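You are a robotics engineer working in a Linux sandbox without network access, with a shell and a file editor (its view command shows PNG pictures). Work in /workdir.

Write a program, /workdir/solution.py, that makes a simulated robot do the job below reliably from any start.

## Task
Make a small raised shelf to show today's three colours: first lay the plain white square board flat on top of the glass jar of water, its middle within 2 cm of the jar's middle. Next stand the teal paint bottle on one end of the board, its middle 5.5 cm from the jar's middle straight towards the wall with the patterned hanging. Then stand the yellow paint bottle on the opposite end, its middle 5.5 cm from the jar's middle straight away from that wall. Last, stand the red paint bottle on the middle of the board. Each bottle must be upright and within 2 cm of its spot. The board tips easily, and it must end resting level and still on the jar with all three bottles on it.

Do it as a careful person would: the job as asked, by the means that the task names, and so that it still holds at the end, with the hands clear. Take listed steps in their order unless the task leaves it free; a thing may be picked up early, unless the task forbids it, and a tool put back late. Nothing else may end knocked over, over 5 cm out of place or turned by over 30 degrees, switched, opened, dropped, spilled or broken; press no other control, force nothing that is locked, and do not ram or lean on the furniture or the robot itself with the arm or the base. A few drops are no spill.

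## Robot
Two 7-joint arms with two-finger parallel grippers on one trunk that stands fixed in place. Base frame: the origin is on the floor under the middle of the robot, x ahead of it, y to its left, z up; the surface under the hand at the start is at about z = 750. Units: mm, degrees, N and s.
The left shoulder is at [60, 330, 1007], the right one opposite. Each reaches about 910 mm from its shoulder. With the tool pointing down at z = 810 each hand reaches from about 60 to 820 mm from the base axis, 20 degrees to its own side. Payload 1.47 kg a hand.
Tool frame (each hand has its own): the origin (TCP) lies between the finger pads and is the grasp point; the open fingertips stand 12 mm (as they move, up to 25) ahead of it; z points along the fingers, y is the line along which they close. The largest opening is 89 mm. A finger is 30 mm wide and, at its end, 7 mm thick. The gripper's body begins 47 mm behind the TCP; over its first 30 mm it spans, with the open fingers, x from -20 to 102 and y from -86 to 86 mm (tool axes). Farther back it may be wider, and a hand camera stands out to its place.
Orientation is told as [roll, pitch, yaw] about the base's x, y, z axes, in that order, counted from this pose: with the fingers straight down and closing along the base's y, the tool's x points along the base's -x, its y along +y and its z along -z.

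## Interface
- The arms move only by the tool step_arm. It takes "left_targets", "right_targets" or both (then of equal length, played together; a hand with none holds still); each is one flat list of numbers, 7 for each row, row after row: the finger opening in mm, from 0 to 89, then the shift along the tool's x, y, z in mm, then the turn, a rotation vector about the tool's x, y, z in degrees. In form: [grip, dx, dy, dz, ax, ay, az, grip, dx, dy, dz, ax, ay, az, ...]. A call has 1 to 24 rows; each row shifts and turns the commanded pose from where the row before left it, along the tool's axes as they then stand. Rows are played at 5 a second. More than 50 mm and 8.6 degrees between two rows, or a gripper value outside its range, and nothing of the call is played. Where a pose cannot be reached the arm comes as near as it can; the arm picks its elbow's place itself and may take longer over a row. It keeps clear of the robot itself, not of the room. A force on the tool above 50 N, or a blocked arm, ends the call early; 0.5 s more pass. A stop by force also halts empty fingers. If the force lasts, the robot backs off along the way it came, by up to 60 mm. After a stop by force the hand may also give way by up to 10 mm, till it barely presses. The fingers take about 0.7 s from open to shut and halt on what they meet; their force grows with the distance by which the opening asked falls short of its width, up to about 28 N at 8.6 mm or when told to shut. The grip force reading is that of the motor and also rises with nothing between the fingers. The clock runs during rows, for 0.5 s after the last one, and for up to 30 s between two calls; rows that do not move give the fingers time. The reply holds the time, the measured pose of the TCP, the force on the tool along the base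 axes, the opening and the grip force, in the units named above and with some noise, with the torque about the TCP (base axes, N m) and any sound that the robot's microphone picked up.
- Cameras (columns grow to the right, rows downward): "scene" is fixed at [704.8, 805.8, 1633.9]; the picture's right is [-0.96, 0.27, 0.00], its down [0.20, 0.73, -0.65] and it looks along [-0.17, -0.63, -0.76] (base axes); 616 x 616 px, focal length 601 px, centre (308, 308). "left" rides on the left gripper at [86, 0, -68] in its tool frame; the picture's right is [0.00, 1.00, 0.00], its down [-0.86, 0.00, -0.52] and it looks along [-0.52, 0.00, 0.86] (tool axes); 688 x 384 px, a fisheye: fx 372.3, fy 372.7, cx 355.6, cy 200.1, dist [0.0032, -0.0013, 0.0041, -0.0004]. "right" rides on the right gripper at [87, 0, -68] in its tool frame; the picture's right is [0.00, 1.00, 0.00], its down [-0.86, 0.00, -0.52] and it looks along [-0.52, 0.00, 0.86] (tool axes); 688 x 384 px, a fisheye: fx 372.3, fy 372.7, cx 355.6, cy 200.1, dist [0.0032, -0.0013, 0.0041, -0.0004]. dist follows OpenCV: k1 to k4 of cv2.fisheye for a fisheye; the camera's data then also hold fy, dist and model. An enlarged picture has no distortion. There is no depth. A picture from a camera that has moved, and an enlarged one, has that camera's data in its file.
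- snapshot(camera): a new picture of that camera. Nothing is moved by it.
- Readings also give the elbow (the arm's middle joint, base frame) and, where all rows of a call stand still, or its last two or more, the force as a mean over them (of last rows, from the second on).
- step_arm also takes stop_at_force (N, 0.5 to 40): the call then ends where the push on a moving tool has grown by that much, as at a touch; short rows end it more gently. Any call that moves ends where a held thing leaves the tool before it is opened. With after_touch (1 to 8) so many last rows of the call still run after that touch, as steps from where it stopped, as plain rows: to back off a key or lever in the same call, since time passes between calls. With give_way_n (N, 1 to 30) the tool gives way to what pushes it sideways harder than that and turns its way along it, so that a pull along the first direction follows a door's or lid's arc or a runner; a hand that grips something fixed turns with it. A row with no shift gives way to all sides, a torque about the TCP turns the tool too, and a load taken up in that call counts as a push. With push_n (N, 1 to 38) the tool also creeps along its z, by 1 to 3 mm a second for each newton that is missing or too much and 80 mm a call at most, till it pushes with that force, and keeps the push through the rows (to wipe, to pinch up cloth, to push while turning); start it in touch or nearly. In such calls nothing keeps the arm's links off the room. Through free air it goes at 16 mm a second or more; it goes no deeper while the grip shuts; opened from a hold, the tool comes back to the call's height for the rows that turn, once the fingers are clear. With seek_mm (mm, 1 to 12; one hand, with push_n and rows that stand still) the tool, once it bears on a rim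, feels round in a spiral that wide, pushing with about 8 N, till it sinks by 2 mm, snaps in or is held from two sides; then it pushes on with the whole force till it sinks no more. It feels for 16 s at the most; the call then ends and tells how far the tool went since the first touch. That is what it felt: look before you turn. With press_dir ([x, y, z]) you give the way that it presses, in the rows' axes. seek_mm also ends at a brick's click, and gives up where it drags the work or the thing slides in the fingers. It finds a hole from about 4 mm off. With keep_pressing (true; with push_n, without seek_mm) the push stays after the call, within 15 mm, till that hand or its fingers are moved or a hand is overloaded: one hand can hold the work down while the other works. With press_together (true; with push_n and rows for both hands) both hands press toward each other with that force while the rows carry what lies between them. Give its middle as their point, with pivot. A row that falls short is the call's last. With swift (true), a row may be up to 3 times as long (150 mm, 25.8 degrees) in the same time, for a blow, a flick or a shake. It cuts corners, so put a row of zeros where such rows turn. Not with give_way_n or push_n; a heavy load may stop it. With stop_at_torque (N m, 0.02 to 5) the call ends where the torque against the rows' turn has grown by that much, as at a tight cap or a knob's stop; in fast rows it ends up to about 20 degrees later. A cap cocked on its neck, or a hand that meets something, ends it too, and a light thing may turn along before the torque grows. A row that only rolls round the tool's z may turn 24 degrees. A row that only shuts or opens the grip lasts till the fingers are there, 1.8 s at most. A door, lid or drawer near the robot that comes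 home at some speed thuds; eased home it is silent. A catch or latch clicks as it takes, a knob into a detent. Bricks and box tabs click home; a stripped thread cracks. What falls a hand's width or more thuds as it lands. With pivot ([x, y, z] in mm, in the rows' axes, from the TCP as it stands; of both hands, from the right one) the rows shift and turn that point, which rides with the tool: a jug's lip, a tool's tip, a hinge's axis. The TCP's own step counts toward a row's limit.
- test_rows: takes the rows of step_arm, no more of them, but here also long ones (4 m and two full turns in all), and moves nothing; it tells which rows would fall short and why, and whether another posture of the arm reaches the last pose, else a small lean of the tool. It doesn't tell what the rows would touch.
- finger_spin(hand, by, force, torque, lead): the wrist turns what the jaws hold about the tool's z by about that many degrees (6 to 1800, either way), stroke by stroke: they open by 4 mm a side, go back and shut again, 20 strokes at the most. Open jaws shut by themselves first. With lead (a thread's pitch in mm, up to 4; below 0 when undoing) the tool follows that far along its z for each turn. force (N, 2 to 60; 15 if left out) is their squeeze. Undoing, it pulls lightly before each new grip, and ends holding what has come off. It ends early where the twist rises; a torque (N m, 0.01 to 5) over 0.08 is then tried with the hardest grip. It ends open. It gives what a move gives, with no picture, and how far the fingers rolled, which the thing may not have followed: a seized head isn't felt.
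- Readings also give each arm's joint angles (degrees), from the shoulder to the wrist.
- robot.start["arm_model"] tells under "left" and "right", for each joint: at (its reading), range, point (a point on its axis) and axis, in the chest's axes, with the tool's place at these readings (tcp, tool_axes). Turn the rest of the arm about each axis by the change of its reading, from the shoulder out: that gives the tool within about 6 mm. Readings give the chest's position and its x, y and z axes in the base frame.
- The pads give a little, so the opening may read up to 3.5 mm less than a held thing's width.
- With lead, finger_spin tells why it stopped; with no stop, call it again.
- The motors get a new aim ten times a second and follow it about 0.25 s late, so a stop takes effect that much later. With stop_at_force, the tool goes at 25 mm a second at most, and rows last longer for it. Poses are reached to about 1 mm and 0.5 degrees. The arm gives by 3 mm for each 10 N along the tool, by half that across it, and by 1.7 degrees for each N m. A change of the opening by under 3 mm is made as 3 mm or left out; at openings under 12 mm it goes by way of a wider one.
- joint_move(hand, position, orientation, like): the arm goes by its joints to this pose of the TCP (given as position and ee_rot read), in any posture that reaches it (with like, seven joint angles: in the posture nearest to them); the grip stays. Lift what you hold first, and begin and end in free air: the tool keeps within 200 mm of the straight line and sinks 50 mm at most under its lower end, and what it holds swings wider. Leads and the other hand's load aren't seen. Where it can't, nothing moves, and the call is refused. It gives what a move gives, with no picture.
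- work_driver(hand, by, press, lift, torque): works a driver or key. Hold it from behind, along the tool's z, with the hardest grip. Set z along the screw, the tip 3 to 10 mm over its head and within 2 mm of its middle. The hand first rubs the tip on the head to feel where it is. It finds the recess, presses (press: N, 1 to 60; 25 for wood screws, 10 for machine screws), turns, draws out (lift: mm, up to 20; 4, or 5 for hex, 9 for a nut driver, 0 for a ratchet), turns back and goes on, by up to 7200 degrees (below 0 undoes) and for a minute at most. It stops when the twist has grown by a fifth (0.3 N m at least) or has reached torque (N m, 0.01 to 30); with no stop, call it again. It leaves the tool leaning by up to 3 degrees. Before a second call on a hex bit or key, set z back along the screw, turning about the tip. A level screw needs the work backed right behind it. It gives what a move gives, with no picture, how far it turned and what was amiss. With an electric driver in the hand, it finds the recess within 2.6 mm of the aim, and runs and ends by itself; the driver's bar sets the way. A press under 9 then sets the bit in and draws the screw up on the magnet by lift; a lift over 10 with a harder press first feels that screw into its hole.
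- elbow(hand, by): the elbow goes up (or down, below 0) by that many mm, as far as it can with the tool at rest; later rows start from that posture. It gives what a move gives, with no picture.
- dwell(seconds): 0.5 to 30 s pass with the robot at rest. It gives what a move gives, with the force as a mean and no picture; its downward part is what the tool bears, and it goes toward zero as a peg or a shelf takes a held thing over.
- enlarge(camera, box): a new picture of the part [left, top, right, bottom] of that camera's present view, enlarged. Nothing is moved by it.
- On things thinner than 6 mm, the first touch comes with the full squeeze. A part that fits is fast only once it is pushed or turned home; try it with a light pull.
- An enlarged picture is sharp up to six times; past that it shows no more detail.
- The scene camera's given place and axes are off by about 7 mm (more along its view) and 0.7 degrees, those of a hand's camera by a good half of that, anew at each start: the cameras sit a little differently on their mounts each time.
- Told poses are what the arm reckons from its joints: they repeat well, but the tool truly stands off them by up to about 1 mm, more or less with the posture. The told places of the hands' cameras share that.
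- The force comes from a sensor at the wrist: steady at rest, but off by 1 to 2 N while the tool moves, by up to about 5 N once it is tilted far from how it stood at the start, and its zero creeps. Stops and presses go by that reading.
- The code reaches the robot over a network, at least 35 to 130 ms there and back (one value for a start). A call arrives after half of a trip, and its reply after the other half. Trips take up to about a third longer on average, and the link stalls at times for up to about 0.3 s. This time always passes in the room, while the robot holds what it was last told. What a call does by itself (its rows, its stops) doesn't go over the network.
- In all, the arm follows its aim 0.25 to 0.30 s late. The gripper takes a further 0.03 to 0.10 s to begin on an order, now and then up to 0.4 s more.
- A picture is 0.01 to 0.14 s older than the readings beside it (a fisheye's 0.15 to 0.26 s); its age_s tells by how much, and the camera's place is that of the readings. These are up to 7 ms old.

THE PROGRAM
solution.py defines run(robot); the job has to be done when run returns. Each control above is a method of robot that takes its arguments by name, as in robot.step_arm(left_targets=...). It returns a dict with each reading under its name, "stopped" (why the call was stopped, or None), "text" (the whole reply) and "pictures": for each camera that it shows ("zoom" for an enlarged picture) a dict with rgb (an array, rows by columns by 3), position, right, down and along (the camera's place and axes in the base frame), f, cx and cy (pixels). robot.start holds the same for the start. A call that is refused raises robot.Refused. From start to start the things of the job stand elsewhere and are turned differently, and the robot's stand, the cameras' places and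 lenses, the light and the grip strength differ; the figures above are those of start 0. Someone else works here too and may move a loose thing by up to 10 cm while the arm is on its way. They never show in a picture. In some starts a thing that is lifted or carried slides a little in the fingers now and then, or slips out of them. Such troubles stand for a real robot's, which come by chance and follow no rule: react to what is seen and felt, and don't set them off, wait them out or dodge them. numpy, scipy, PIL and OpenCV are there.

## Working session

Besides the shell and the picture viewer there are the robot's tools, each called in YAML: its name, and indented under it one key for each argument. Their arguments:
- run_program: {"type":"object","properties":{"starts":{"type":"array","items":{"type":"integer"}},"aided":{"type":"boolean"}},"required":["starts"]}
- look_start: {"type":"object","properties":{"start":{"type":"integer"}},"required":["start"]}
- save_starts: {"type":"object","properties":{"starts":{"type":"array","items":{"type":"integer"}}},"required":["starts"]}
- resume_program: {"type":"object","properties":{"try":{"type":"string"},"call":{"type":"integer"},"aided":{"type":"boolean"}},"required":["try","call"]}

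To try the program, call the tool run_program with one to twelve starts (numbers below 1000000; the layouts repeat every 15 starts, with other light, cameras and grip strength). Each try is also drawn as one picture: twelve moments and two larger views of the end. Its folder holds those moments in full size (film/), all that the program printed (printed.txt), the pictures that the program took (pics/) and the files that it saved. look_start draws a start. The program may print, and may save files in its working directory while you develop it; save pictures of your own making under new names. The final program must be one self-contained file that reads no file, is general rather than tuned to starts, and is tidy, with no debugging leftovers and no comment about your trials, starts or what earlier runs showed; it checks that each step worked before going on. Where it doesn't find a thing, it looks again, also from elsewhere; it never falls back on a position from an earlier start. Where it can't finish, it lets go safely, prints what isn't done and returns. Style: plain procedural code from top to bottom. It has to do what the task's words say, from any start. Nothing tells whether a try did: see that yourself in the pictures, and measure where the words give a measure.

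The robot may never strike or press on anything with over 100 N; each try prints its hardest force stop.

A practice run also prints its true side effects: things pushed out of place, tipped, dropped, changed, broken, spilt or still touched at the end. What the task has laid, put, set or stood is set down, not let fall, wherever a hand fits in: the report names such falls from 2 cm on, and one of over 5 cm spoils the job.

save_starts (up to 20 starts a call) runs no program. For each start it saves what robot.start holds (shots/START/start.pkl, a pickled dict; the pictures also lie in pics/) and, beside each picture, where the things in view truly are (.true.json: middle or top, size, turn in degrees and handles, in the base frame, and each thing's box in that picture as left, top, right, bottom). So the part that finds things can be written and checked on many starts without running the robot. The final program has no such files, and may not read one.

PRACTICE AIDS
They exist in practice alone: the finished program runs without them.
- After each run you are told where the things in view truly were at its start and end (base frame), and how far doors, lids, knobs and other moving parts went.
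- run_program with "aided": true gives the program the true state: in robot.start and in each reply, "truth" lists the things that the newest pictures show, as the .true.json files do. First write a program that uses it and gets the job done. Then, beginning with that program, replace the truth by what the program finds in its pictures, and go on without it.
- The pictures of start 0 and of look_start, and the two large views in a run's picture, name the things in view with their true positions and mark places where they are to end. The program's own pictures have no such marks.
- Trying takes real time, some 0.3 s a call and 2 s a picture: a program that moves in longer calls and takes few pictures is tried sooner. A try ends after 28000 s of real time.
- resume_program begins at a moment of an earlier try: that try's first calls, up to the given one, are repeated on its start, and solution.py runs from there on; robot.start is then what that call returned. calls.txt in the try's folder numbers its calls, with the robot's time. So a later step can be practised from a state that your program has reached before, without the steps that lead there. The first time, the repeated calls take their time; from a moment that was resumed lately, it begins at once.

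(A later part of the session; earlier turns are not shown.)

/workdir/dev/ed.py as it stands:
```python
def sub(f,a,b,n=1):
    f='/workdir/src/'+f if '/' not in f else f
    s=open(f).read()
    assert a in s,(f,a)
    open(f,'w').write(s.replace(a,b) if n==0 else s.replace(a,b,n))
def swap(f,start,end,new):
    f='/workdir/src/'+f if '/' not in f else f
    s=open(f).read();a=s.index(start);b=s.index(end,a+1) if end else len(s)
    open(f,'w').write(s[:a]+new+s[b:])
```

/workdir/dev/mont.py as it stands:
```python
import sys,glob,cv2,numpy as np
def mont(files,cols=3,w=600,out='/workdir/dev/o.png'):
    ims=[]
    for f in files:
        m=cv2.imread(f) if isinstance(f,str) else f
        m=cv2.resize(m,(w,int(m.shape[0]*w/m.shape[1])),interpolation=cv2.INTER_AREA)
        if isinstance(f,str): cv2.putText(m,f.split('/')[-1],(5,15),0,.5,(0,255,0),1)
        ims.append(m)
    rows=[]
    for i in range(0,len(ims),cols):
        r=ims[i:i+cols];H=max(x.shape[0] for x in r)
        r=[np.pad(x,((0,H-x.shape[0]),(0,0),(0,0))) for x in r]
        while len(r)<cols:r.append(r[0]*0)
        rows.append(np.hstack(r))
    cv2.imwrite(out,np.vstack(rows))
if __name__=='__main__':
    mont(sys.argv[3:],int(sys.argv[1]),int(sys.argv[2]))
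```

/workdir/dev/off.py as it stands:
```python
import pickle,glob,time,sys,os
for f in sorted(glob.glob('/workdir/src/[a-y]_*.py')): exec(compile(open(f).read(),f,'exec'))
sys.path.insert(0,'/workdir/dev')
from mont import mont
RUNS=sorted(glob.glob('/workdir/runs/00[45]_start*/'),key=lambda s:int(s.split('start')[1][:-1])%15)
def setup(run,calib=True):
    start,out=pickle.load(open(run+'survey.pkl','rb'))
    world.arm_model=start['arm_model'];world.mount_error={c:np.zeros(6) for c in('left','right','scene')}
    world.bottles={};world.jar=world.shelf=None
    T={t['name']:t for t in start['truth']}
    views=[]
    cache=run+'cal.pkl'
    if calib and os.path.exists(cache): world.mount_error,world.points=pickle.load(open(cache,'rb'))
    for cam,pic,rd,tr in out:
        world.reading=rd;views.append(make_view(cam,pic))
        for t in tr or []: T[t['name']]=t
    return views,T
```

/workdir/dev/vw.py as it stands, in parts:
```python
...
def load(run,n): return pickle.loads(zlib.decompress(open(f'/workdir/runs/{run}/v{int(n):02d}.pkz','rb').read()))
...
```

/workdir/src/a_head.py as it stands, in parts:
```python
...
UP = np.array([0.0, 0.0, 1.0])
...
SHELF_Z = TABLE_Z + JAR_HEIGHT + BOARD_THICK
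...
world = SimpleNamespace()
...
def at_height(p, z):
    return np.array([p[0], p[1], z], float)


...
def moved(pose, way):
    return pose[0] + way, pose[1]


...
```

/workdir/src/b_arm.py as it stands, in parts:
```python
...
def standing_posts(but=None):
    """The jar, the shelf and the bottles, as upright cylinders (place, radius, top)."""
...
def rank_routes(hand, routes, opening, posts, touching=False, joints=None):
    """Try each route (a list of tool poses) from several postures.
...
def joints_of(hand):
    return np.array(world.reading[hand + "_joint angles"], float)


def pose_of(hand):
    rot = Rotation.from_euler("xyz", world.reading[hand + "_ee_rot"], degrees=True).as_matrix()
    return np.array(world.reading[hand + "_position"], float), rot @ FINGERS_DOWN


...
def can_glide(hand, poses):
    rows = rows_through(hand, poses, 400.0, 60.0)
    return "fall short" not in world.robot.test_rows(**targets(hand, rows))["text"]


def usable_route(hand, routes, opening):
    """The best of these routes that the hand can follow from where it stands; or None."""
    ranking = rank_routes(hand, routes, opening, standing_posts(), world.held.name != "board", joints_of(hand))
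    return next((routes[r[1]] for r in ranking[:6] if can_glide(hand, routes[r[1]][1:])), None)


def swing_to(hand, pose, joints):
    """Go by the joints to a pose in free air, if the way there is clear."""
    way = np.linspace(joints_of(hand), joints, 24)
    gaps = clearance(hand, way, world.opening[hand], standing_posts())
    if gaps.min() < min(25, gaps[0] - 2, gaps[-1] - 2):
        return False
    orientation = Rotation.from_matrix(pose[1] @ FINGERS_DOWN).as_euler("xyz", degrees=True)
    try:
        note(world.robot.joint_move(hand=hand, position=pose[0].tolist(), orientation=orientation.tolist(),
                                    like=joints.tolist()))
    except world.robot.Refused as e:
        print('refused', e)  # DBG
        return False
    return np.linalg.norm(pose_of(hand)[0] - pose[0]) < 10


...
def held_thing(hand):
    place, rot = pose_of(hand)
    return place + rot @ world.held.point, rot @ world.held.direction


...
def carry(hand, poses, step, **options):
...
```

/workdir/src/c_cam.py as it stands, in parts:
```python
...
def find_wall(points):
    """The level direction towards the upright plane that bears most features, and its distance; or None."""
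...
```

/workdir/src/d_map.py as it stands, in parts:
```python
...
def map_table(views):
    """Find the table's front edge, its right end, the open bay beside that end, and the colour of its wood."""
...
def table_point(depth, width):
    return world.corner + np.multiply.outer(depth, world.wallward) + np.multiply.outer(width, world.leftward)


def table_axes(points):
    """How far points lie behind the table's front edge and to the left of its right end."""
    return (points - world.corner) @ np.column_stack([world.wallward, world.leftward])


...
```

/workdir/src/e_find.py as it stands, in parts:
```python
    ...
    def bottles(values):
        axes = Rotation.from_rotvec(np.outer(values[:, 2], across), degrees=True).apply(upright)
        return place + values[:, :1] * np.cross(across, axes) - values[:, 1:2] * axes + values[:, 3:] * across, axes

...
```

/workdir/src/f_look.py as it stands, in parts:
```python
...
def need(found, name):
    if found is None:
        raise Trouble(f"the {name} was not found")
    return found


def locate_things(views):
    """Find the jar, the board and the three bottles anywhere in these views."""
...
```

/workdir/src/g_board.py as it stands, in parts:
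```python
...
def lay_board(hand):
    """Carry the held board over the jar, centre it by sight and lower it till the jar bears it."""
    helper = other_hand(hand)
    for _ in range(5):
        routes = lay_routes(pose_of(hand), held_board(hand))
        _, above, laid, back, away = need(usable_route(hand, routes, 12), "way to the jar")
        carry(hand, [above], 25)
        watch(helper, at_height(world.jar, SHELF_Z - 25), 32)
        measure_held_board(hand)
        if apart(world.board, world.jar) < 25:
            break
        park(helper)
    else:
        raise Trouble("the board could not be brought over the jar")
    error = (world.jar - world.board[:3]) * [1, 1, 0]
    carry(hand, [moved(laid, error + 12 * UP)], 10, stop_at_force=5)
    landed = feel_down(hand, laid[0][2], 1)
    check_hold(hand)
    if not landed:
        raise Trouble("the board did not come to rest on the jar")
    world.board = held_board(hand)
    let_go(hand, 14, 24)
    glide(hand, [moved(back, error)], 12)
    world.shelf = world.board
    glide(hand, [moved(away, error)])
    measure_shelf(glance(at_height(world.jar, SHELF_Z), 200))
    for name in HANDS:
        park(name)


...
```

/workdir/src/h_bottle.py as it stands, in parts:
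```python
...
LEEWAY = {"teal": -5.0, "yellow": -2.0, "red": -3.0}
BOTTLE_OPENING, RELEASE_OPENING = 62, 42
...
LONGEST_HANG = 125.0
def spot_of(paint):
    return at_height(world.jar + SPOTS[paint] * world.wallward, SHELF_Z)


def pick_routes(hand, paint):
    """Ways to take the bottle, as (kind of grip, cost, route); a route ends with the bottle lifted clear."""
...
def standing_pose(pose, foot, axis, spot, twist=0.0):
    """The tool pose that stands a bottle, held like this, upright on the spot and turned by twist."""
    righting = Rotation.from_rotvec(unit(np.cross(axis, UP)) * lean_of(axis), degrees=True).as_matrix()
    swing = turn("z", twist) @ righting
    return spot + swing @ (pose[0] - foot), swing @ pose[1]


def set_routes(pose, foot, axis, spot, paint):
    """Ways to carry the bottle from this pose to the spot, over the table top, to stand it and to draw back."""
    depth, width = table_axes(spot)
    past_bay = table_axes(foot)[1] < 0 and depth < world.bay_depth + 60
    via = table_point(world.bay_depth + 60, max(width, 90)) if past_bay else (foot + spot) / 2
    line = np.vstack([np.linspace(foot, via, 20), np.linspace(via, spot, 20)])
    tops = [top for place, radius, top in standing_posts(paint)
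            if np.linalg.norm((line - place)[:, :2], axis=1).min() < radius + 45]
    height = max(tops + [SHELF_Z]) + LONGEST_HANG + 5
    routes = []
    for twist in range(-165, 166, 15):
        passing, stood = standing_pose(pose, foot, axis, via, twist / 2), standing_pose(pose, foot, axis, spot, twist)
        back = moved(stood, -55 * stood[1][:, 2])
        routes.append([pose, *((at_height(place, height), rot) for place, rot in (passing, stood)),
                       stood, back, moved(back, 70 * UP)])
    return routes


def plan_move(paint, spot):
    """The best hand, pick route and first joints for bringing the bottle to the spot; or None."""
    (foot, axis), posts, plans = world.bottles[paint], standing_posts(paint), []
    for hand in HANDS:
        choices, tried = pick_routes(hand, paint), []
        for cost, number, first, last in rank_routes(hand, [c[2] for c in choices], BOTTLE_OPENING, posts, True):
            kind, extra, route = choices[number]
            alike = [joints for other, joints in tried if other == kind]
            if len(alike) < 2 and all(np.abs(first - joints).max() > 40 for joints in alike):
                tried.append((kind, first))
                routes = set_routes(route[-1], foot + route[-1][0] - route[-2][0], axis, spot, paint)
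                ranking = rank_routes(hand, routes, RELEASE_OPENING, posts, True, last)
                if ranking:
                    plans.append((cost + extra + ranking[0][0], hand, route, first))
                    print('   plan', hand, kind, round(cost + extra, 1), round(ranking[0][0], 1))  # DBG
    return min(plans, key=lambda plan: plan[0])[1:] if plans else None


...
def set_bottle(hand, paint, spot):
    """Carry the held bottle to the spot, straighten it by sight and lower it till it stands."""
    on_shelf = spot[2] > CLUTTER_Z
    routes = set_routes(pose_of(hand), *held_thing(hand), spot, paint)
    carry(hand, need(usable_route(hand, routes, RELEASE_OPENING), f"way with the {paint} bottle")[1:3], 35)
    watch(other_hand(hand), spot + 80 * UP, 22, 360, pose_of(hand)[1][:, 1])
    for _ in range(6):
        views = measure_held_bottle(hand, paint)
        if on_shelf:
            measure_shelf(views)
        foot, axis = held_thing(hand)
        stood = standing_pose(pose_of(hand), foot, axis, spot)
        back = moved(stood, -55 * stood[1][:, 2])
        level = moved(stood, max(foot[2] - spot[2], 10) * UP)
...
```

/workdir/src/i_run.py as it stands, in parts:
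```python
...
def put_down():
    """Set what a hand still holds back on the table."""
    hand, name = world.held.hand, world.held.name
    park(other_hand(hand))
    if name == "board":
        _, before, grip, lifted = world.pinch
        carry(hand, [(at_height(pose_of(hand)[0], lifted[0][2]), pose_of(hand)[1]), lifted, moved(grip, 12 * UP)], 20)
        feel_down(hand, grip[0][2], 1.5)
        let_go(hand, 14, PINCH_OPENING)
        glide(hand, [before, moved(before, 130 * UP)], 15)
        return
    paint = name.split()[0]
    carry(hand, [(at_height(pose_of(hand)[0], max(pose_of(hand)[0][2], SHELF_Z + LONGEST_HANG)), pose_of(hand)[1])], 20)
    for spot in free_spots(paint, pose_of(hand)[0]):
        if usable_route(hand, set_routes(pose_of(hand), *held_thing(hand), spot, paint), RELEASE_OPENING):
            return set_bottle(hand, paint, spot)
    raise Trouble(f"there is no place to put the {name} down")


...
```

```bash
cd /workdir && cat > dev/t12.py <<'EOF'
exec(open('/workdir/dev/off.py').read())
np.set_printoptions(precision=0,suppress=True,linewidth=200)
import builtins
def print(*a): pass
def dbg_state(): pass
run=RUNS[int(sys.argv[1])]
views,T=setup(run);views=views[1:]
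start,out=pickle.load(open(run+'survey.pkl','rb'));world.reading=out[0][2]
world.wallward,world.wall_distance=find_wall(world.points)
map_table(views);locate_things(views)
builtins.print(world.bottles,world.jar,world.corner,world.bay_depth)
world.shelf=np.r_[at_height(world.jar,844),0]
p='teal';h='right'
posts=standing_posts(p);foot,axis=world.bottles[p];spot=spot_of(p)+LEEWAY[p]*world.wallward
ch=pick_routes(h,p);rk=rank_routes(h,[c[2] for c in ch],62,posts,True)
builtins.print(len(rk))
for cost,n,first,last in rk[::max(1,len(rk)//14)]:
    kind,_,route=ch[n]
    rs=set_routes(route[-1],foot+route[-1][0]-route[-2][0],axis,spot,p)
    builtins.print(kind,n%11,last,[len(rank_routes(h,[r[:k] for r in rs],42,posts,True,last)) for k in range(2,7)], len(rank_routes(h,[r[2:] for r in rs],42,posts,True)))
builtins.print([r[0] for r in rs[5]])
EOF
OMP_NUM_THREADS=1 python3 dev/t12.py 12
```

```text
{'teal': (array([ 821., -368.,  750.]), array([0., 0., 1.])), 'yellow': (array([ 800., -435.,  750.]), array([0., 0., 1.])), 'red': (array([ 724., -360.,  750.]), array([0., 0., 1.]))} [690. 194. 750.] [475. 107. 750.] 324
461
(94, 40) 2 [ 17.  45. -21.  67. -22.  47.  65.] [0, 0, 0, 0, 0] 73
(94, 40) 4 [ 38.  50. -55.  82.  46.  31.  -7.] [0, 0, 0, 0, 0] 73
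(94, 25) 5 [  6.  43. -14.  64.  13.  49.  -6.] [0, 0, 0, 0, 0] 0
(94, 40) 7 [-20.  39.  18.  78.  20.  33. -50.] [0, 0, 0, 0, 0] 73
(94, 40) 3 [-134.  -70.   99.   74.   63.   47.    8.] [0, 0, 0, 0, 0] 73
(94, 55) 1 [ 36.  62. -54.  60.  -8.  53.  78.] [1, 0, 0, 0, 0] 82
(94, 55) 9 [-29.  53.  27.  58.  37.  58. -89.] [1, 0, 0, 0, 0] 82
(94, 40) 1 [ 20.  58. -32.  45. -11.  65.  72.] [0, 0, 0, 0, 0] 73
(94, 25) 6 [-152.  -68.   98.   58.   84.   77.  -43.] [0, 0, 0, 0, 0] 0
(94, 40) 9 [ -3.  58. -27.  42.  63.  78. -85.] [0, 0, 0, 0, 0] 73
(94, 40) 1 [ 31.  70. -71.  44.  29.  68.  58.] [0, 0, 0, 0, 0] 73
(62, 25) 8 [-17.  55.  22.  44.   1.  67. -49.] [0, 0, 0, 0, 0] 0
(54, 25) 2 [ 22.  66. -64.  39.  41.  73.  37.] [0, 0, 0, 0, 0] 0
(54, 25) 2 [-156.  -72.   99.   38.   58.   78.   34.] [0, 0, 0, 0, 0] 0
(62, 40) 9 [-15.  55.   2.  45.  38.  70. -81.] [0, 0, 0, 0, 0] 76
[array([ 816., -376.,  973.]), array([888., -15., 976.]), array([717., 164., 976.]), array([717., 164., 919.]), array([688., 183., 961.]), array([ 688.,  183., 1031.])]
```

```bash
cd /workdir && python3 - <<'EOF'
exec(open('/workdir/dev/ed.py').read())
swap('h_bottle.py','def set_routes','def plan_move','''def rank_sets(hand, pose, foot, axis, spot, paint, joints):
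    """Ways to carry the bottle from this pose to the spot, to stand it and to draw back, as (cost, route).

    The way over the table top is preferred to the one across the open bay.
    """
    depth, width = table_axes(spot)
    vias = [(foot + spot) / 2]
    if table_axes(foot)[1] < 0 and depth < world.bay_depth + 60:
        vias = np.linspace(table_point(world.bay_depth + 60, max(width, 90)), vias[0], 3)
    for number, via in enumerate(vias):
        line = np.vstack([np.linspace(foot, via, 20), np.linspace(via, spot, 20)])
        tops = [top for place, radius, top in standing_posts(paint)
                if np.linalg.norm((line - place)[:, :2], axis=1).min() < radius + 45]
        height = max(tops + [SHELF_Z]) + LONGEST_HANG + 5
        routes = []
        for twist in range(-165, 166, 15):
            passing, stood = standing_pose(pose, foot, axis, via, twist / 2), standing_pose(pose, foot, axis, spot, twist)
            back = moved(stood, -55 * stood[1][:, 2])
            routes.append([pose, *((at_height(place, height), rot) for place, rot in (passing, stood)),
                           stood, back, moved(back, 70 * UP)])
        ranking = rank_routes(hand, routes, RELEASE_OPENING, standing_posts(paint), True, joints)
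        if ranking:
            return [(r[0] + number, routes[r[1]]) for r in ranking]
    return []


def set_route(hand, paint, spot):
    """The best way to the spot that the hand can follow with the bottle that it holds; or None."""
    ways = rank_sets(hand, pose_of(hand), *held_thing(hand), spot, paint, joints_of(hand))
    return next((route for _, route in ways[:6] if can_glide(hand, route[1:])), None)


''')
sub('h_bottle.py','''                routes = set_routes(route[-1], foot + route[-1][0] - route[-2][0], axis, spot, paint)
                ranking = rank_routes(hand, routes, RELEASE_OPENING, posts, True, last)
''','''                ranking = rank_sets(hand, route[-1], foot + route[-1][0] - route[-2][0], axis, spot, paint, last)
''')
sub('h_bottle.py','''    routes = set_routes(pose_of(hand), *held_thing(hand), spot, paint)
    carry(hand, need(usable_route(hand, routes, RELEASE_OPENING), f"way with the {paint} bottle")[1:3], 35)
''','''    carry(hand, need(set_route(hand, paint, spot), f"way with the {paint} bottle")[1:3], 35)
''')
sub('i_run.py','''        if usable_route(hand, set_routes(pose_of(hand), *held_thing(hand), spot, paint), RELEASE_OPENING):''','''        if set_route(hand, paint, spot):''')
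swap('b_arm.py','def usable_route','def swing_to','')
sub('g_board.py','''        _, above, laid, back, away = need(usable_route(hand, routes, 12), "way to the jar")
''','''        ranking = rank_routes(hand, routes, 12, standing_posts(), joints=joints_of(hand))
        usable = (routes[r[1]] for r in ranking[:6] if can_glide(hand, routes[r[1]][1:]))
        _, above, laid, back, away = need(next(usable, None), "way to the jar")
''')
EOF
NOB=1 OMP_NUM_THREADS=1 python3 dev/t7.py 12 5 && ./build.sh
```

```text
start27/ [913. 309. 752.  43.] [690. 194. 750.] 24
   !! skip
    teal right 72.72462220366572 40 [ 25.  34. -27.  95. -25.  23.  60.] 5 (7.1, (62, 40))
    yellow right 70.03007010891463 55 [   1.   38.  -32.   92.   88.   61. -112.] 6 (6.1, (62, 55))
    red right 70.03007010891463 55 [  16.   26.  -42.  112.   88.   62. -120.] 8 (9.7, (62, 55))
start20/ [429. 345. 752.  37.] [600.  84. 750.] 17
   !! skip
    teal right 70.03007010891463 55 [ 22.  40. -11.  84. -64.  44. 104.] 5 (4.9, (62, 55))
    yellow right 98.59626665871383 40 [ 13.  40. -19.  87.  -5.  17.  26.] 4 (6.4, (94, 40))
    red right 74.68830901851311 25 [ 25.  37. -46.  91.  54.  52. -66.] 8 (5.0, (62, 25))
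1674 solution.py
```

run_program:
  starts: [1,2,3]
  aided: true

```text
start 1: the program ran to its end; ended at 345 s after 182 calls; force stops 0; side effects: none; picture: runs/009_start1/film.png
truly, at the start (base frame, mm): practice canvas board middle [798.0, 200.0, 752.0], turned -167.0 degrees; rinse jar middle [638.0, 103.0, 796.0], turned -135.0 degrees; teal paint bottle middle [819.0, -294.0, 793.0], turned 143.0 degrees; yellow paint bottle middle [798.0, -361.0, 793.0], turned -178.0 degrees; red paint bottle middle [723.0, -288.0, 793.0], turned 111.0 degrees; red paint flip lid middle [724.0, -288.0, 845.0], turned to -0.0 degrees (shut 0.0, open 150.0); red paint bottle cap middle [723.0, -288.0, 832.0], turned 111.0 degrees; rose window painting middle [627.0, -388.0, 758.0], turned -138.0 degrees; orange-tipped pen middle [690.0, -278.0, 755.0], turned 119.0 degrees; yellow paint flip lid middle [797.0, -361.0, 845.0], turned to -0.0 degrees (shut 0.0, open 150.0); orange-tipped pen cap middle [719.0, -326.0, 755.0], turned 119.0 degrees; yellow paint bottle cap middle [798.0, -361.0, 832.0], turned -178.0 degrees; teal paint flip lid middle [819.0, -294.0, 845.0], turned to -0.0 degrees (shut 0.0, open 150.0); teal paint bottle cap middle [819.0, -294.0, 832.0], turned 143.0 degrees; butterfly painting middle [767.0, -134.0, 758.0], turned -135.0 degrees; short dotting tool middle [744.0, -490.0, 754.0], turned -17.0 degrees
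truly, at the end (base frame, mm): practice canvas board middle [639.0, 100.0, 844.0], turned -167.0 degrees; rinse jar middle [638.0, 103.0, 796.0], turned -135.0 degrees; teal paint bottle middle [674.0, 63.0, 889.0], turned -103.0 degrees; yellow paint bottle middle [599.0, 142.0, 889.0], turned 139.0 degrees; red paint bottle middle [637.0, 104.0, 889.0], turned -161.0 degrees; rubber stamp middle [474.0, -658.0, 913.0], turned -125.0 degrees; mount-board title card middle [371.0, -725.0, 881.0], turned -139.0 degrees; yellow paint flip lid middle [599.0, 142.0, 942.0], turned to -0.0 degrees (shut 0.0, open 150.0); yellow paint bottle cap middle [599.0, 142.0, 929.0], turned 139.0 degrees; ink pad lid middle [463.0, -788.0, 894.0], turned to -0.0 degrees (shut 0.0, open 175.0); rose window painting middle [627.0, -388.0, 758.0], turned -138.0 degrees; ink pad middle [463.0, -788.0, 886.0], turned -135.0 degrees
truly, parts that move: red paint flip lid turns from 0 (shut) to 150 (open) degrees: -0 at the start, -0 to -0 on the way, -0 at the end; yellow paint flip lid turns from 0 (shut) to 150 (open) degrees: -0 at the start, -0 to -0 on the way, -0 at the end; teal paint flip lid turns from 0 (shut) to 150 (open) degrees: -0 at the start, -0 to -0 on the way, -0 at the end; ink pad lid turns from 0 (shut) to 175 (open) degrees: -0 at the start, -0 to -0 on the way, -0 at the end; tool drawer slides from 0 (shut) to 300 (open) mm: 0 at the start, 0 to 0 on the way, 0 at the end; wheel head turns from 0 (shut) to 360 (open) degrees: -0 at the start, -0 to -0 on the way, -0 at the end
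The shelf stands.

start 2: the program ran to its end; ended at 333 s after 184 calls; force stops 0; side effects: none; picture: runs/009_start2/film.png
truly, at the start (base frame, mm): practice canvas board middle [740.0, 192.0, 752.0], turned 57.0 degrees; rinse jar middle [557.0, 139.0, 796.0], turned -135.0 degrees; teal paint bottle middle [784.0, -330.0, 793.0], turned 143.0 degrees; yellow paint bottle middle [762.0, -397.0, 793.0], turned -178.0 degrees; red paint bottle middle [688.0, -324.0, 793.0], turned 111.0 degrees; red paint flip lid middle [688.0, -323.0, 845.0], turned to -0.0 degrees (shut 0.0, open 150.0); red paint bottle cap middle [688.0, -324.0, 832.0], turned 111.0 degrees; orange-tipped pen middle [655.0, -314.0, 755.0], turned 119.0 degrees; rose window painting middle [591.0, -424.0, 758.0], turned -138.0 degrees; butterfly painting middle [732.0, -170.0, 758.0], turned -135.0 degrees; orange-tipped pen cap middle [683.0, -361.0, 755.0], turned 119.0 degrees; teal paint flip lid middle [784.0, -329.0, 845.0], turned to -0.0 degrees (shut 0.0, open 150.0)
truly, at the end (base frame, mm): practice canvas board middle [558.0, 137.0, 844.0], turned 40.0 degrees; rinse jar middle [557.0, 139.0, 796.0], turned -135.0 degrees; teal paint bottle middle [592.0, 102.0, 889.0], turned -88.0 degrees; yellow paint bottle middle [521.0, 180.0, 889.0], turned 142.0 degrees; red paint bottle middle [551.0, 138.0, 889.0], turned -84.0 degrees; yellow paint flip lid middle [521.0, 181.0, 942.0], turned to -0.0 degrees (shut 0.0, open 150.0); yellow paint bottle cap middle [521.0, 180.0, 929.0], turned 142.0 degrees; rubber stamp middle [439.0, -693.0, 913.0], turned -125.0 degrees; red paint flip lid middle [551.0, 138.0, 942.0], turned to -0.0 degrees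 (shut 0.0, open 150.0); red paint bottle cap middle [551.0, 138.0, 929.0], turned -84.0 degrees; mount-board title card middle [336.0, -760.0, 881.0], turned -139.0 degrees; rose window painting middle [591.0, -424.0, 758.0], turned -138.0 degrees; teal paint flip lid middle [592.0, 102.0, 942.0], turned to -0.0 degrees (shut 0.0, open 150.0); teal paint bottle cap middle [592.0, 102.0, 929.0], turned -88.0 degrees
truly, parts that move: red paint flip lid turns from 0 (shut) to 150 (open) degrees: -0 at the start, -0 to -0 on the way, -0 at the end; teal paint flip lid turns from 0 (shut) to 150 (open) degrees: -0 at the start, -0 to -0 on the way, -0 at the end; yellow paint flip lid turns from 0 (shut) to 150 (open) degrees: -0 at the start, -0 to -0 on the way, -0 at the end; tool drawer slides from 0 (shut) to 300 (open) mm: 0 at the start, 0 to 0 on the way, 0 at the end; wheel head turns from 0 (shut) to 360 (open) degrees: -0 at the start, -0 to -0 on the way, -0 at the end
The shelf stands.

start 3: the program ran to its end; ended at 487 s after 304 calls; force stops 0; side effects: none; picture: runs/009_start3/film.png
truly, at the start (base frame, mm): practice canvas board middle [817.0, 366.0, 752.0], turned 141.0 degrees; rinse jar middle [575.0, 180.0, 796.0], turned -135.0 degrees; teal paint bottle middle [819.0, -294.0, 793.0], turned 143.0 degrees; yellow paint bottle middle [798.0, -361.0, 793.0], turned -178.0 degrees; red paint bottle middle [723.0, -288.0, 793.0], turned 111.0 degrees; red paint flip lid middle [723.0, -288.0, 845.0], turned to -0.0 degrees (shut 0.0, open 150.0); red paint bottle cap middle [723.0, -288.0, 832.0], turned 111.0 degrees; orange-tipped pen middle [690.0, -278.0, 755.0], turned 119.0 degrees; butterfly painting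 middle [767.0, -134.0, 758.0], turned -135.0 degrees; rose window painting middle [627.0, -389.0, 758.0], turned -138.0 degrees
truly, at the end (base frame, mm): practice canvas board middle [573.0, 179.0, 844.0], turned 99.0 degrees; rinse jar middle [575.0, 180.0, 796.0], turned -135.0 degrees; teal paint bottle middle [611.0, 145.0, 889.0], turned -171.0 degrees; yellow paint bottle middle [539.0, 224.0, 889.0], turned -119.0 degrees; red paint bottle middle [576.0, 188.0, 889.0], turned -145.0 degrees; yellow paint flip lid middle [539.0, 224.0, 942.0], turned to -0.0 degrees (shut 0.0, open 150.0); yellow paint bottle cap middle [539.0, 224.0, 929.0], turned -119.0 degrees; rubber stamp middle [474.0, -658.0, 913.0], turned -125.0 degrees; red paint flip lid middle [576.0, 188.0, 942.0], turned to -0.0 degrees (shut 0.0, open 150.0); red paint bottle cap middle [576.0, 188.0, 929.0], turned -145.0 degrees; mount-board title card middle [371.0, -725.0, 881.0], turned -139.0 degrees; teal paint flip lid middle [611.0, 145.0, 942.0], turned to -0.0 degrees (shut 0.0, open 150.0); teal paint bottle cap middle [611.0, 145.0, 929.0], turned -171.0 degrees; ink pad lid middle [463.0, -788.0, 894.0], turned to -0.0 degrees (shut 0.0, open 175.0); rose window painting middle [627.0, -389.0, 758.0], turned -138.0 degrees; ink pad middle [463.0, -788.0, 886.0], turned -135.0 degrees
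truly, parts that move: red paint flip lid turns from 0 (shut) to 150 (open) degrees: -0 at the start, -0 to -0 on the way, -0 at the end; ink pad lid turns from 0 (shut) to 175 (open) degrees: -0 at the start, -0 to -0 on the way, -0 at the end; teal paint flip lid turns from 0 (shut) to 150 (open) degrees: -0 at the start, -0 to -0 on the way, -0 at the end; yellow paint flip lid turns from 0 (shut) to 150 (open) degrees: -0 at the start, -0 to -0 on the way, -0 at the end; tool drawer slides from 0 (shut) to 300 (open) mm: 0 at the start, 0 to 0 on the way, 0 at the end; wheel head turns from 0 (shut) to 360 (open) degrees: -0 at the start, -0 to -0 on the way, -0 at the end
Trying again: the red bottle was not found.
Looking again: the jar was not found.
Looking again: the yellow bottle was not found.
Looking again: the jar was not found.
Giving up: the things could not be found from anywhere.
The shelf stands.
```

```bash
cd /workdir && for s in 1 2 3; do echo "--- $s"; grep -v '^   plan' runs/009_start$s/log.txt | cut -c1-200 | sed -n '/== teal/,$p'; done
```

```text
--- 1
== teal 164.4
enter right 0 0 [ 29.  34. -25.  95. -27.  23.  61.] tries 0 1
confirm teal 0.97 [-2.6  1.2  0. ]
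   err board [ 1.3 -0.3  0. ] 1 t0 jar [ 1.5 -0.8] t [-0.5  0.5  0. ] y [0.6 0.5 0. ] r [1.5 0.1 0. ]
grip 29.7 73 40 184.3
enter left 1 1.31 [  11.  -24.   27.  136.  -19.   38. -128.] tries 0 1
   truth teal [819.0, -294.0, 793.0] -> [676.0, 69.0, 946.0] tilt 1 call 103
  views 6 call 105 t 195.8 real 192 ['scene', 'left', 'right']
in hand teal 0.78 [-10.5  74.2   2.8   1.1]
   err teal [-0.3  0.3  0.2] lean 2.8 true 1
shelf 0.99 [-0.6  0.   0.   0. ]
   truth teal [676.0, 69.0, 946.0] -> [675.0, 67.0, 894.0] tilt 5 call 108
  views 7 call 110 t 202.8 real 201 ['scene', 'left', 'right']
in hand teal 0.71 [-12.2  78.   -1.    0.5]
   err teal [-0.4  1.1  0.6] lean 1.0 true 5
shelf 0.95 [ 0.   0.6  0.  -0.5]
  felt 1.3 [0.7, -0.3, 0.8]
   truth teal [675.0, 67.0, 894.0] -> [674.0, 63.0, 889.0] tilt 0 call 116
  views 8 call 118 t 214.1 real 213 ['scene', 'left', 'right']
shelf 0.96 [ 0.  -0.6  0.   0.5]
teal 0.72 [674.4  64.2 895.    0.    0. ]
   err board [0.7 0.7 0. ] -0 t0 jar [ 0.5 -0.8] y [0.6 0.5 0. ] r [1.5 0.1 0. ] t [0.4 1.2 0. ]
== yellow 219.7
enter right 0 0 [-15.  34.   2.  88.  48.  44. -87.] tries 0 1
confirm yellow 0.97 [-1.6 -1.2  0. ]
   err board [0.7 0.7 0. ] -0 t0 jar [ 0.5 -0.8] y [-1.  -0.7  0. ] r [1.5 0.1 0. ] t [0.4 1.2 0. ]
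grip 28.7 73 40 240.2
enter left 58 1.26 [-15. -11. -15. 140.  81.  66. -48.] tries 0 1
   truth yellow [798.0, -361.0, 793.0] -> [600.0, 144.0, 1043.0] tilt 1 call 134
  views 9 call 136 t 251.8 real 247 ['scene', 'left', 'right']
in hand yellow 0.69 [-9.8 72.   0.4 -0.8]
   err yellow [ 0.1 -0.4 -0.1] lean 0.5 true 1
shelf 0.81 [0. 0. 0. 0.]
   truth yellow [600.0, 144.0, 1043.0] -> [600.0, 143.0, 899.0] tilt 1 call 139
  views 10 call 141 t 262.4 real 258 ['scene', 'left', 'right']
in hand yellow 0.64 [-10.1  71.5   0.   -0.8]
   err yellow [-0.1 -0.1  0.5] lean 0.0 true 1
shelf 0.82 [ 0.  -0.6  0.   0. ]
  felt 1.2 [0.2, 0.2, 0.8]
   truth yellow [600.0, 143.0, 899.0] -> [599.0, 142.0, 889.0] tilt 0 call 147
  views 11 call 149 t 274.0 real 269 ['scene', 'left', 'right']
shelf 0.84 [-0.6  0.6  0.   0. ]
yellow 0.5 [598.7 141.5 895.    0.    0. ]
   err board [0.1 0.7 0. ] -0 t0 jar [ 1.5 -0.8] r [1.5 0.1 0. ] t [0.4 1.2 0. ] y [-0.3 -0.5  0. ]
== red 280.7
enter right 0 0 [ 70.  32. -57. 115. -51.  28. 107.] tries 0 1
confirm red 1.47 [-1.  -0.4  0. ]
   err board [0.1 0.7 0. ] -0 t0 jar [ 1.5 -0.8] r [ 0.5 -0.3  0. ] t [0.4 1.2 0. ] y [-0.3 -0.5  0. ]
grip 29.7 70 55 305.4
enter left 58 1.13 [-16.  -7.  -6. 137.  88.  61. -48.] tries 0 1
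   truth red [723.0, -288.0, 793.0] -> [638.0, 104.0, 1047.0] tilt 0 call 165
  views 12 call 167 t 316.1 real 306 ['scene', 'left', 'right']
in hand red 0.77 [-10.9  71.2   1.4   0.7]
   err red [ 0.2  0.  -0.5] lean 1.4 true 0
shelf 0.63 [ 0.9 -0.6  0.  -0.5]
   truth red [638.0, 104.0, 1047.0] -> [637.0, 104.0, 900.0] tilt 2 call 170
  views 13 call 172 t 326.6 real 318 ['scene', 'left', 'right']
in hand red 0.79 [-10.9  70.6  -1.    0.8]
   err red [-0.5  0.3  0.3] lean 1.0 true 2
shelf 0.7 [0.  0.  0.  0.8]
  felt 0.1 [0.8, -0.7, 0.7]
   truth red [637.0, 104.0, 900.0] -> [637.0, 104.0, 889.0] tilt 0 call 178
  views 14 call 180 t 338.0 real 330 ['scene', 'left', 'right']
shelf 0.71 [0. 0. 0. 0.]
red 0.63 [638.  103.1 895.    0.    0. ]
   err board [1.  0.1 0. ] -0 t0 jar [ 1.5 -0.8] t [0.4 1.2 0. ] y [-0.3 -0.5  0. ] r [ 1.  -0.9  0. ]
The shelf stands.
--- 2
== teal 155.8
enter right 0 0 [ 18.  38. -16.  79. -13.  49.  59.] tries 0 1
confirm teal 0.94 [-1.  1.  0.]
   err board [0.2 0.8 0. ] -0 t0 jar [ 0.6 -0.4] t [0.4 0.4 0. ] y [2.7 0.5 0. ] r [1.4 1.6 0. ]
grip 30.4 59 25 176.5
enter left 1 1.26 [  20.  -43.   23.  148.  -11.   44. -132.] tries 0 1
   truth teal [784.0, -330.0, 793.0] -> [595.0, 105.0, 958.0] tilt 1 call 104
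  views 6 call 106 t 188.8 real 187 ['scene', 'left', 'right']
in hand teal 0.61 [-1.2 60.2  4.2  0.8]
   err teal [ 0.3 -0.  -0.6] lean 4.2 true 1
shelf 1.01 [0.  0.6 0.  0. ]
   truth teal [595.0, 105.0, 958.0] -> [592.0, 103.0, 900.0] tilt 4 call 109
  views 7 call 111 t 195.8 real 196 ['scene', 'left', 'right']
in hand teal 0.58 [-1.2 60.7 -1.6  1.2]
   err teal [ 0.8 -0.5 -1. ] lean 1.6 true 4
shelf 0.97 [0. 0. 0. 0.]
  felt -0.6 [0.9, 0.0, 1.0]
   truth teal [592.0, 103.0, 900.0] -> [592.0, 103.0, 889.0] tilt 0 call 117
  views 8 call 119 t 206.4 real 207 ['scene', 'left', 'right']
shelf 0.96 [0. 0. 0. 0.]
teal 0.7 [592.3 104.4 895.    0.    0. ]
   err board [0.2 1.4 0. ] -0 t0 jar [ 0.6 -0.4] y [2.7 0.5 0. ] r [1.4 1.6 0. ] t [0.3 1.4 0. ]
== yellow 211.9
enter right 0 0 [-20.  37.   0.  81.  46.  59. -98.] tries 0 1
confirm yellow 0.98 [-2.6 -1.   0. ]
   err board [0.2 1.4 0. ] -0 t0 jar [ 0.6 -0.4] y [ 0.1 -0.5  0. ] r [1.4 1.6 0. ] t [0.3 1.4 0. ]
grip 31.1 58 40 232.0
enter left 58 1.22 [ -8. -24. -35. 149.  66.  68. -46.] tries 0 1
   truth yellow [762.0, -397.0, 793.0] -> [518.0, 180.0, 1056.0] tilt 0 call 135
  views 9 call 137 t 243.2 real 240 ['scene', 'left', 'right']
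in hand yellow 0.51 [-2.4 58.8 -1.  -1.8]
   err yellow [-0.5 -0.3  0.6] lean 1.0 true 0
shelf 0.77 [0.6 0.  0.  0. ]
   truth yellow [518.0, 180.0, 1056.0] -> [517.0, 179.0, 899.0] tilt 1 call 140
  views 10 call 142 t 254.2 real 252 ['scene', 'left', 'right']
in hand yellow 0.33 [-1.6 58.5 -1.6 -3.3]
   err yellow [-2.3 -1.1  0.4] lean 1.6 true 1
shelf 0.83 [-0.6  0.   0.   0. ]
  felt 1.4 [0.8, -0.3, 0.6]
   truth yellow [517.0, 179.0, 899.0] -> [521.0, 180.0, 889.0] tilt 0 call 148
  views 11 call 150 t 264.8 real 263 ['scene', 'left', 'right']
shelf 0.79 [ 0.  -0.6  0.   0. ]
yellow 0.59 [521.1 180.5 895.    0.    0. ]
   err board [0.2 0.8 0. ] -0 t0 jar [ 0.6 -0.4] r [1.4 1.6 0. ] t [0.3 2.4 0. ] y [0.1 0.5 0. ]
== red 270.6
enter right 0 0 [ 43.  29. -39.  99.  -8.  49.  73.] tries 0 1
confirm red 0.88 [-4.  -6.8  0. ]
   err board [0.2 0.8 0. ] -0 t0 jar [ 0.6 -0.4] r [-2.6 -5.2  0. ] t [0.3 2.4 0. ] y [0.1 0.5 0. ]
grip 30.1 99 25 293.9
enter left 5 1.17 [  12.  -35.   40.  135.  -14.   60. -105.] tries 0 1
   truth red [688.0, -324.0, 793.0] -> [553.0, 138.0, 1017.0] tilt 3 call 167
  views 12 call 169 t 305.7 real 305 ['scene', 'left', 'right']
in hand red 0.53 [-2.3 99.1  1.4 -0.1]
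   err red [ 1.2  2.7 -0. ] lean 1.4 true 3
shelf 0.78 [-0.6  0.9  0.   0. ]
   truth red [553.0, 138.0, 1017.0] -> [554.0, 137.0, 899.0] tilt 4 call 172
  views 13 call 174 t 315.8 real 317 ['scene', 'left', 'right']
in hand red 0.61 [ -2.8 100.   -1.4  -0.4]
   err red [ 2.1  2.9 -0.6] lean 1.4 true 4
shelf 0.75 [ 0.  -0.6  0.   0. ]
  felt 0.1 [0.6, -0.2, 0.7]
   truth red [554.0, 137.0, 899.0] -> [551.0, 138.0, 889.0] tilt 0 call 180
  views 14 call 182 t 326.9 real 329 ['scene', 'left', 'right']
shelf 0.75 [0.  0.6 0.  0. ]
red 0.64 [551.6 139.3 895.    0.    0. ]
   err board [-0.4  1.7  0. ] -0 t0 jar [ 0.6 -0.4] t [0.3 2.4 0. ] y [0.1 0.5 0. ] r [0.6 1.3 0. ]
The shelf stands.
--- 3
== teal 157.5
enter right 0 0 [ 29.  34. -25.  95. -27.  23.  61.] tries 0 1
confirm teal 0.93 [-3.6  1.4  0. ]
   err board [0.4 0.7 0. ] -0 t0 jar [-1.4 -0.5] t [-1.5 -1.1  0. ] y [ 1.  -1.9  0. ] r [ 2.1 -1.5  0. ]
grip 29.5 73 40 177.4
enter left 58 1.23 [-20.  -9. -10. 139.  82.  67. -48.] tries 0 1
   truth teal [819.0, -294.0, 793.0] -> [612.0, 145.0, 947.0] tilt 0 call 104
  views 6 call 106 t 189.2 real 189 ['scene', 'left', 'right']
in hand teal 0.68 [-9.3 74.5 -0.4  1.8]
   err teal [-2.   0.  -1.4] lean 0.5 true 0
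shelf 1.05 [-1.5 -1.5  0.   0. ]
   truth teal [612.0, 145.0, 947.0] -> [612.0, 144.0, 901.0] tilt 1 call 109
  views 7 call 111 t 195.4 real 197 ['scene', 'left', 'right']
in hand teal 0.67 [-9.  73.9  0.6  0.7]
   err teal [-2.2 -0.1 -0.9] lean 0.6 true 1
shelf 0.99 [0. 0. 0. 0.]
  felt -0.7 [0.3, 0.1, 0.7]
   truth teal [612.0, 144.0, 901.0] -> [611.0, 145.0, 889.0] tilt 0 call 117
  views 8 call 119 t 205.9 real 207 ['scene', 'left', 'right']
shelf 1.01 [0. 0. 0. 0.]
teal 0.57 [609.7 143.8 895.    0.    0. ]
   err board [-1.1 -0.8  0. ] -0 t0 jar [-1.4 -0.5] y [ 1.  -1.9  0. ] r [ 2.1 -1.5  0. ] t [-1.3 -1.2  0. ]
== yellow 211.5
enter right 0 0 [ 10.  33. -12.  90.  -2.  35.  20.] tries 0 1
confirm yellow 0.96 [-2.4 -0.4  0. ]
   err board [-1.1 -0.8  0. ] -0 t0 jar [-1.4 -0.5] y [-1.4 -2.3  0. ] r [ 2.1 -1.5  0. ] t [-1.3 -1.2  0. ]
grip 30.0 75 25 231.5
enter left 61 1.26 [-17. -24. -15. 131.  32.  75.  80.] tries 0 1
   truth yellow [798.0, -361.0, 793.0] -> [533.0, 219.0, 1044.0] tilt 0 call 135
  views 9 call 137 t 243.4 real 241 ['scene', 'left', 'right']
in hand yellow 0.75 [-3.8 73.  -0.4  1.7]
   err yellow [-1.7 -1.9  1. ] lean 0.4 true 0
shelf 0.88 [ 0.6 -0.9  0.   0. ]
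   truth yellow [533.0, 219.0, 1044.0] -> [534.0, 222.0, 897.0] tilt 1 call 140
  views 10 call 142 t 253.8 real 253 ['scene', 'left', 'right']
in hand yellow 0.61 [-3.3 73.8 -2.2  1.6]
   err yellow [-2.8 -3.3  0.7] lean 2.2 true 1
shelf 0.9 [0. 0. 0. 0.]
  felt 1.3 [-0.3, 0.6, 0.5]
   truth yellow [534.0, 222.0, 897.0] -> [539.0, 224.0, 889.0] tilt 0 call 148
  views 11 call 150 t 265.6 real 264 ['scene', 'left', 'right']
shelf 0.93 [0. 0. 0. 0.]
yellow 0.56 [537.1 220.5 895.    0.    0. ]
   err board [-0.5 -1.7  0. ] -0 t0 jar [-1.4 -0.5] r [ 2.1 -1.5  0. ] t [-1.3 -1.2  0. ] y [-1.9 -3.5  0. ]
== red 270.3
enter right 0 0 [ 40.  32. -19.  97. -55.  58. 115.] tries 0 1
confirm red 1.55 [-3.4  0.8  0. ]
   err board [-0.5 -1.7  0. ] -0 t0 jar [-1.4 -0.5] r [-1.3 -0.7  0. ] t [-1.3 -1.2  0. ] y [-1.9 -3.5  0. ]
grip 30.5 70 55 294.7
enter left 61 0.96 [-29. -20.   2. 129.  40.  73.  81.] tries 0 1
   truth red [723.0, -288.0, 793.0] -> [572.0, 181.0, 1046.0] tilt 0 call 166
  views 12 call 168 t 304.5 real 301 ['scene', 'left', 'right']
in hand red 0.75 [-9.4 68.8 -1.2  2.2]
   err red [-2.1 -2.2  1.4] lean 1.4 true 0
shelf 0.75 [-0.9 -0.6  0.   0. ]
   truth red [572.0, 181.0, 1046.0] -> [572.0, 184.0, 897.0] tilt 1 call 171
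  views 13 call 173 t 314.3 real 312 ['scene', 'left', 'right']
in hand red 0.43 [-8.  69.5 -1.4  3.7]
   err red [-2.9 -3.9  0.9] lean 1.4 true 1
shelf 0.8 [0.6 0.  0.  0. ]
  felt 1.3 [0.1, 0.3, 0.9]
   truth red [572.0, 184.0, 897.0] -> [576.0, 188.0, 889.0] tilt 0 call 179
  views 14 call 181 t 325.7 real 323 ['scene', 'left', 'right']
shelf 0.82 [ 0.  -0.6  0.   0. ]
red 0.18 [573.5 183.4 895.    0.    0. ]
Trying again: the red bottle was not found.
enter left 2 1.11 [ -2. -67.  11. 148.   5.  64.  22.] tries 0 1
enter left 0 1.1 [ -3. -11.  11. 121.  -1.  29.  11.] tries 0 1
enter left 2 1.07 [ 12. -20.  14. 121.  17.  52. -50.] tries 0 1
enter left 2 1.35 [  32.  -47.  -39.  129.    8.   78. -145.] tries 0 1
enter left 2 1.04 [  33.  -30.   -7.  129.   -6.   41. -129.] tries 0 1
enter left 0 1.09 [  56.  -53.  -51.  135.  -23.   42. -149.] tries 0 1
enter right 0 0.97 [ 26. -70.  -9. 151. -17.  65.  25.] tries 0 1
enter right 0 1.12 [ 18. -11.  -9. 121.  -9.  30.  16.] tries 0 1
enter right 1 1.06 [ 34. -20.  -5. 121.   7.  50. -43.] tries 0 1
enter right 1 1.26 [  32.  -47.  -39.  129.    8.   78. -145.] tries 0 1
enter right 1 1.04 [  33.  -30.   -7.  129.   -6.   41. -130.] tries 0 1
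enter right 0 1.09 [  56.  -52.  -51.  135.  -22.   42. -150.] tries 0 1
board 0.85 [572.  178.  844.    9.2]
jar [0.29, 0.19, 0.18, 0.09]
Looking again: the jar was not found.
enter left 1 1.13 [ 13. -71. -12. 144. -12.  80. -10.] tries 0 1
enter left 1 1.09 [ 22. -17. -20. 120.  -8.  44. -12.] tries 0 1
enter left 2 0.98 [ 40. -26. -11. 118.  -5.  70. -36.] tries 0 1
enter left 0 1.24 [  37.  -48.  -38.  121.  -10.   93. -149.] tries 0 1
enter left 2 1.06 [  44.  -34.  -13.  125.  -26.   62. -124.] tries 0 1
enter left 0 1.03 [  50.  -55.  -44.  135.  -37.   55. -150.] tries 0 1
enter right 0 1.24 [ 36. -70.  -6. 148.  -8.  70.  37.] tries 0 1
enter right 1 1.1 [ 30. -12. -11. 115. -10.  44.  43.] tries 0 1
enter right 1 1.12 [ 46. -20. -10. 124.  18.  45. -39.] tries 0 1
enter right 0 1.3 [  41.  -49.  -36.  131.   11.   81. -148.] tries 0 1
enter right 1 1.06 [  40.  -31.   -9.  134.    6.   34. -129.] tries 0 1
enter right 1 1.07 [  58.  -60.  -54.  145.   -4.   35. -147.] tries 0 1
board 0.89 [573.2 178.  844.    8.8]
jar [0.97, 0.28, 0.08]
teal 0.52 [611.5 142.1 895.    0.    0. ]
yellow 0.22 [538.6 219.4 895.    0.    0. ]
Looking again: the yellow bottle was not found.
enter left 0 1.24 [ 39. -70.  -7. 148. -10.  70.  40.] tries 0 1
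enter left 2 1.09 [ 25. -12.  -6. 115.  -9.  44.  42.] tries 0 1
enter left 2 1.13 [ 47. -20. -10. 124.  17.  45. -38.] tries 0 1
enter left 0 1.3 [  41.  -49.  -36.  131.   11.   82. -148.] tries 0 1
enter left 2 1.05 [  41.  -32.  -10.  134.    4.   34. -129.] tries 0 1
enter left 2 1.07 [  57.  -60.  -54.  145.   -3.   35. -148.] tries 0 1
enter right 2 1.13 [ 13. -71. -13. 144. -13.  79. -11.] tries 0 1
enter right 2 1.08 [ 17. -17. -16. 120.  -6.  44. -14.] tries 0 1
enter right 1 0.98 [ 33. -25.  -6. 118.  -2.  69. -39.] tries 0 1
enter right 1 1.23 [  29.  -49.  -39.  124.   -3.   88. -143.] tries 0 1
enter right 1 1.03 [  29.  -33.   -3.  126.  -17.   59. -131.] tries 0 1
enter right 1 1.08 [  44.  -58.  -50.  139.  -22.   45. -145.] tries 0 1
board 0.9 [570.8 178.  844.   99.2]
jar [0.32, 0.26, 0.14, 0.12]
Looking again: the jar was not found.
Giving up: the things could not be found from anywhere.
The shelf stands.
```

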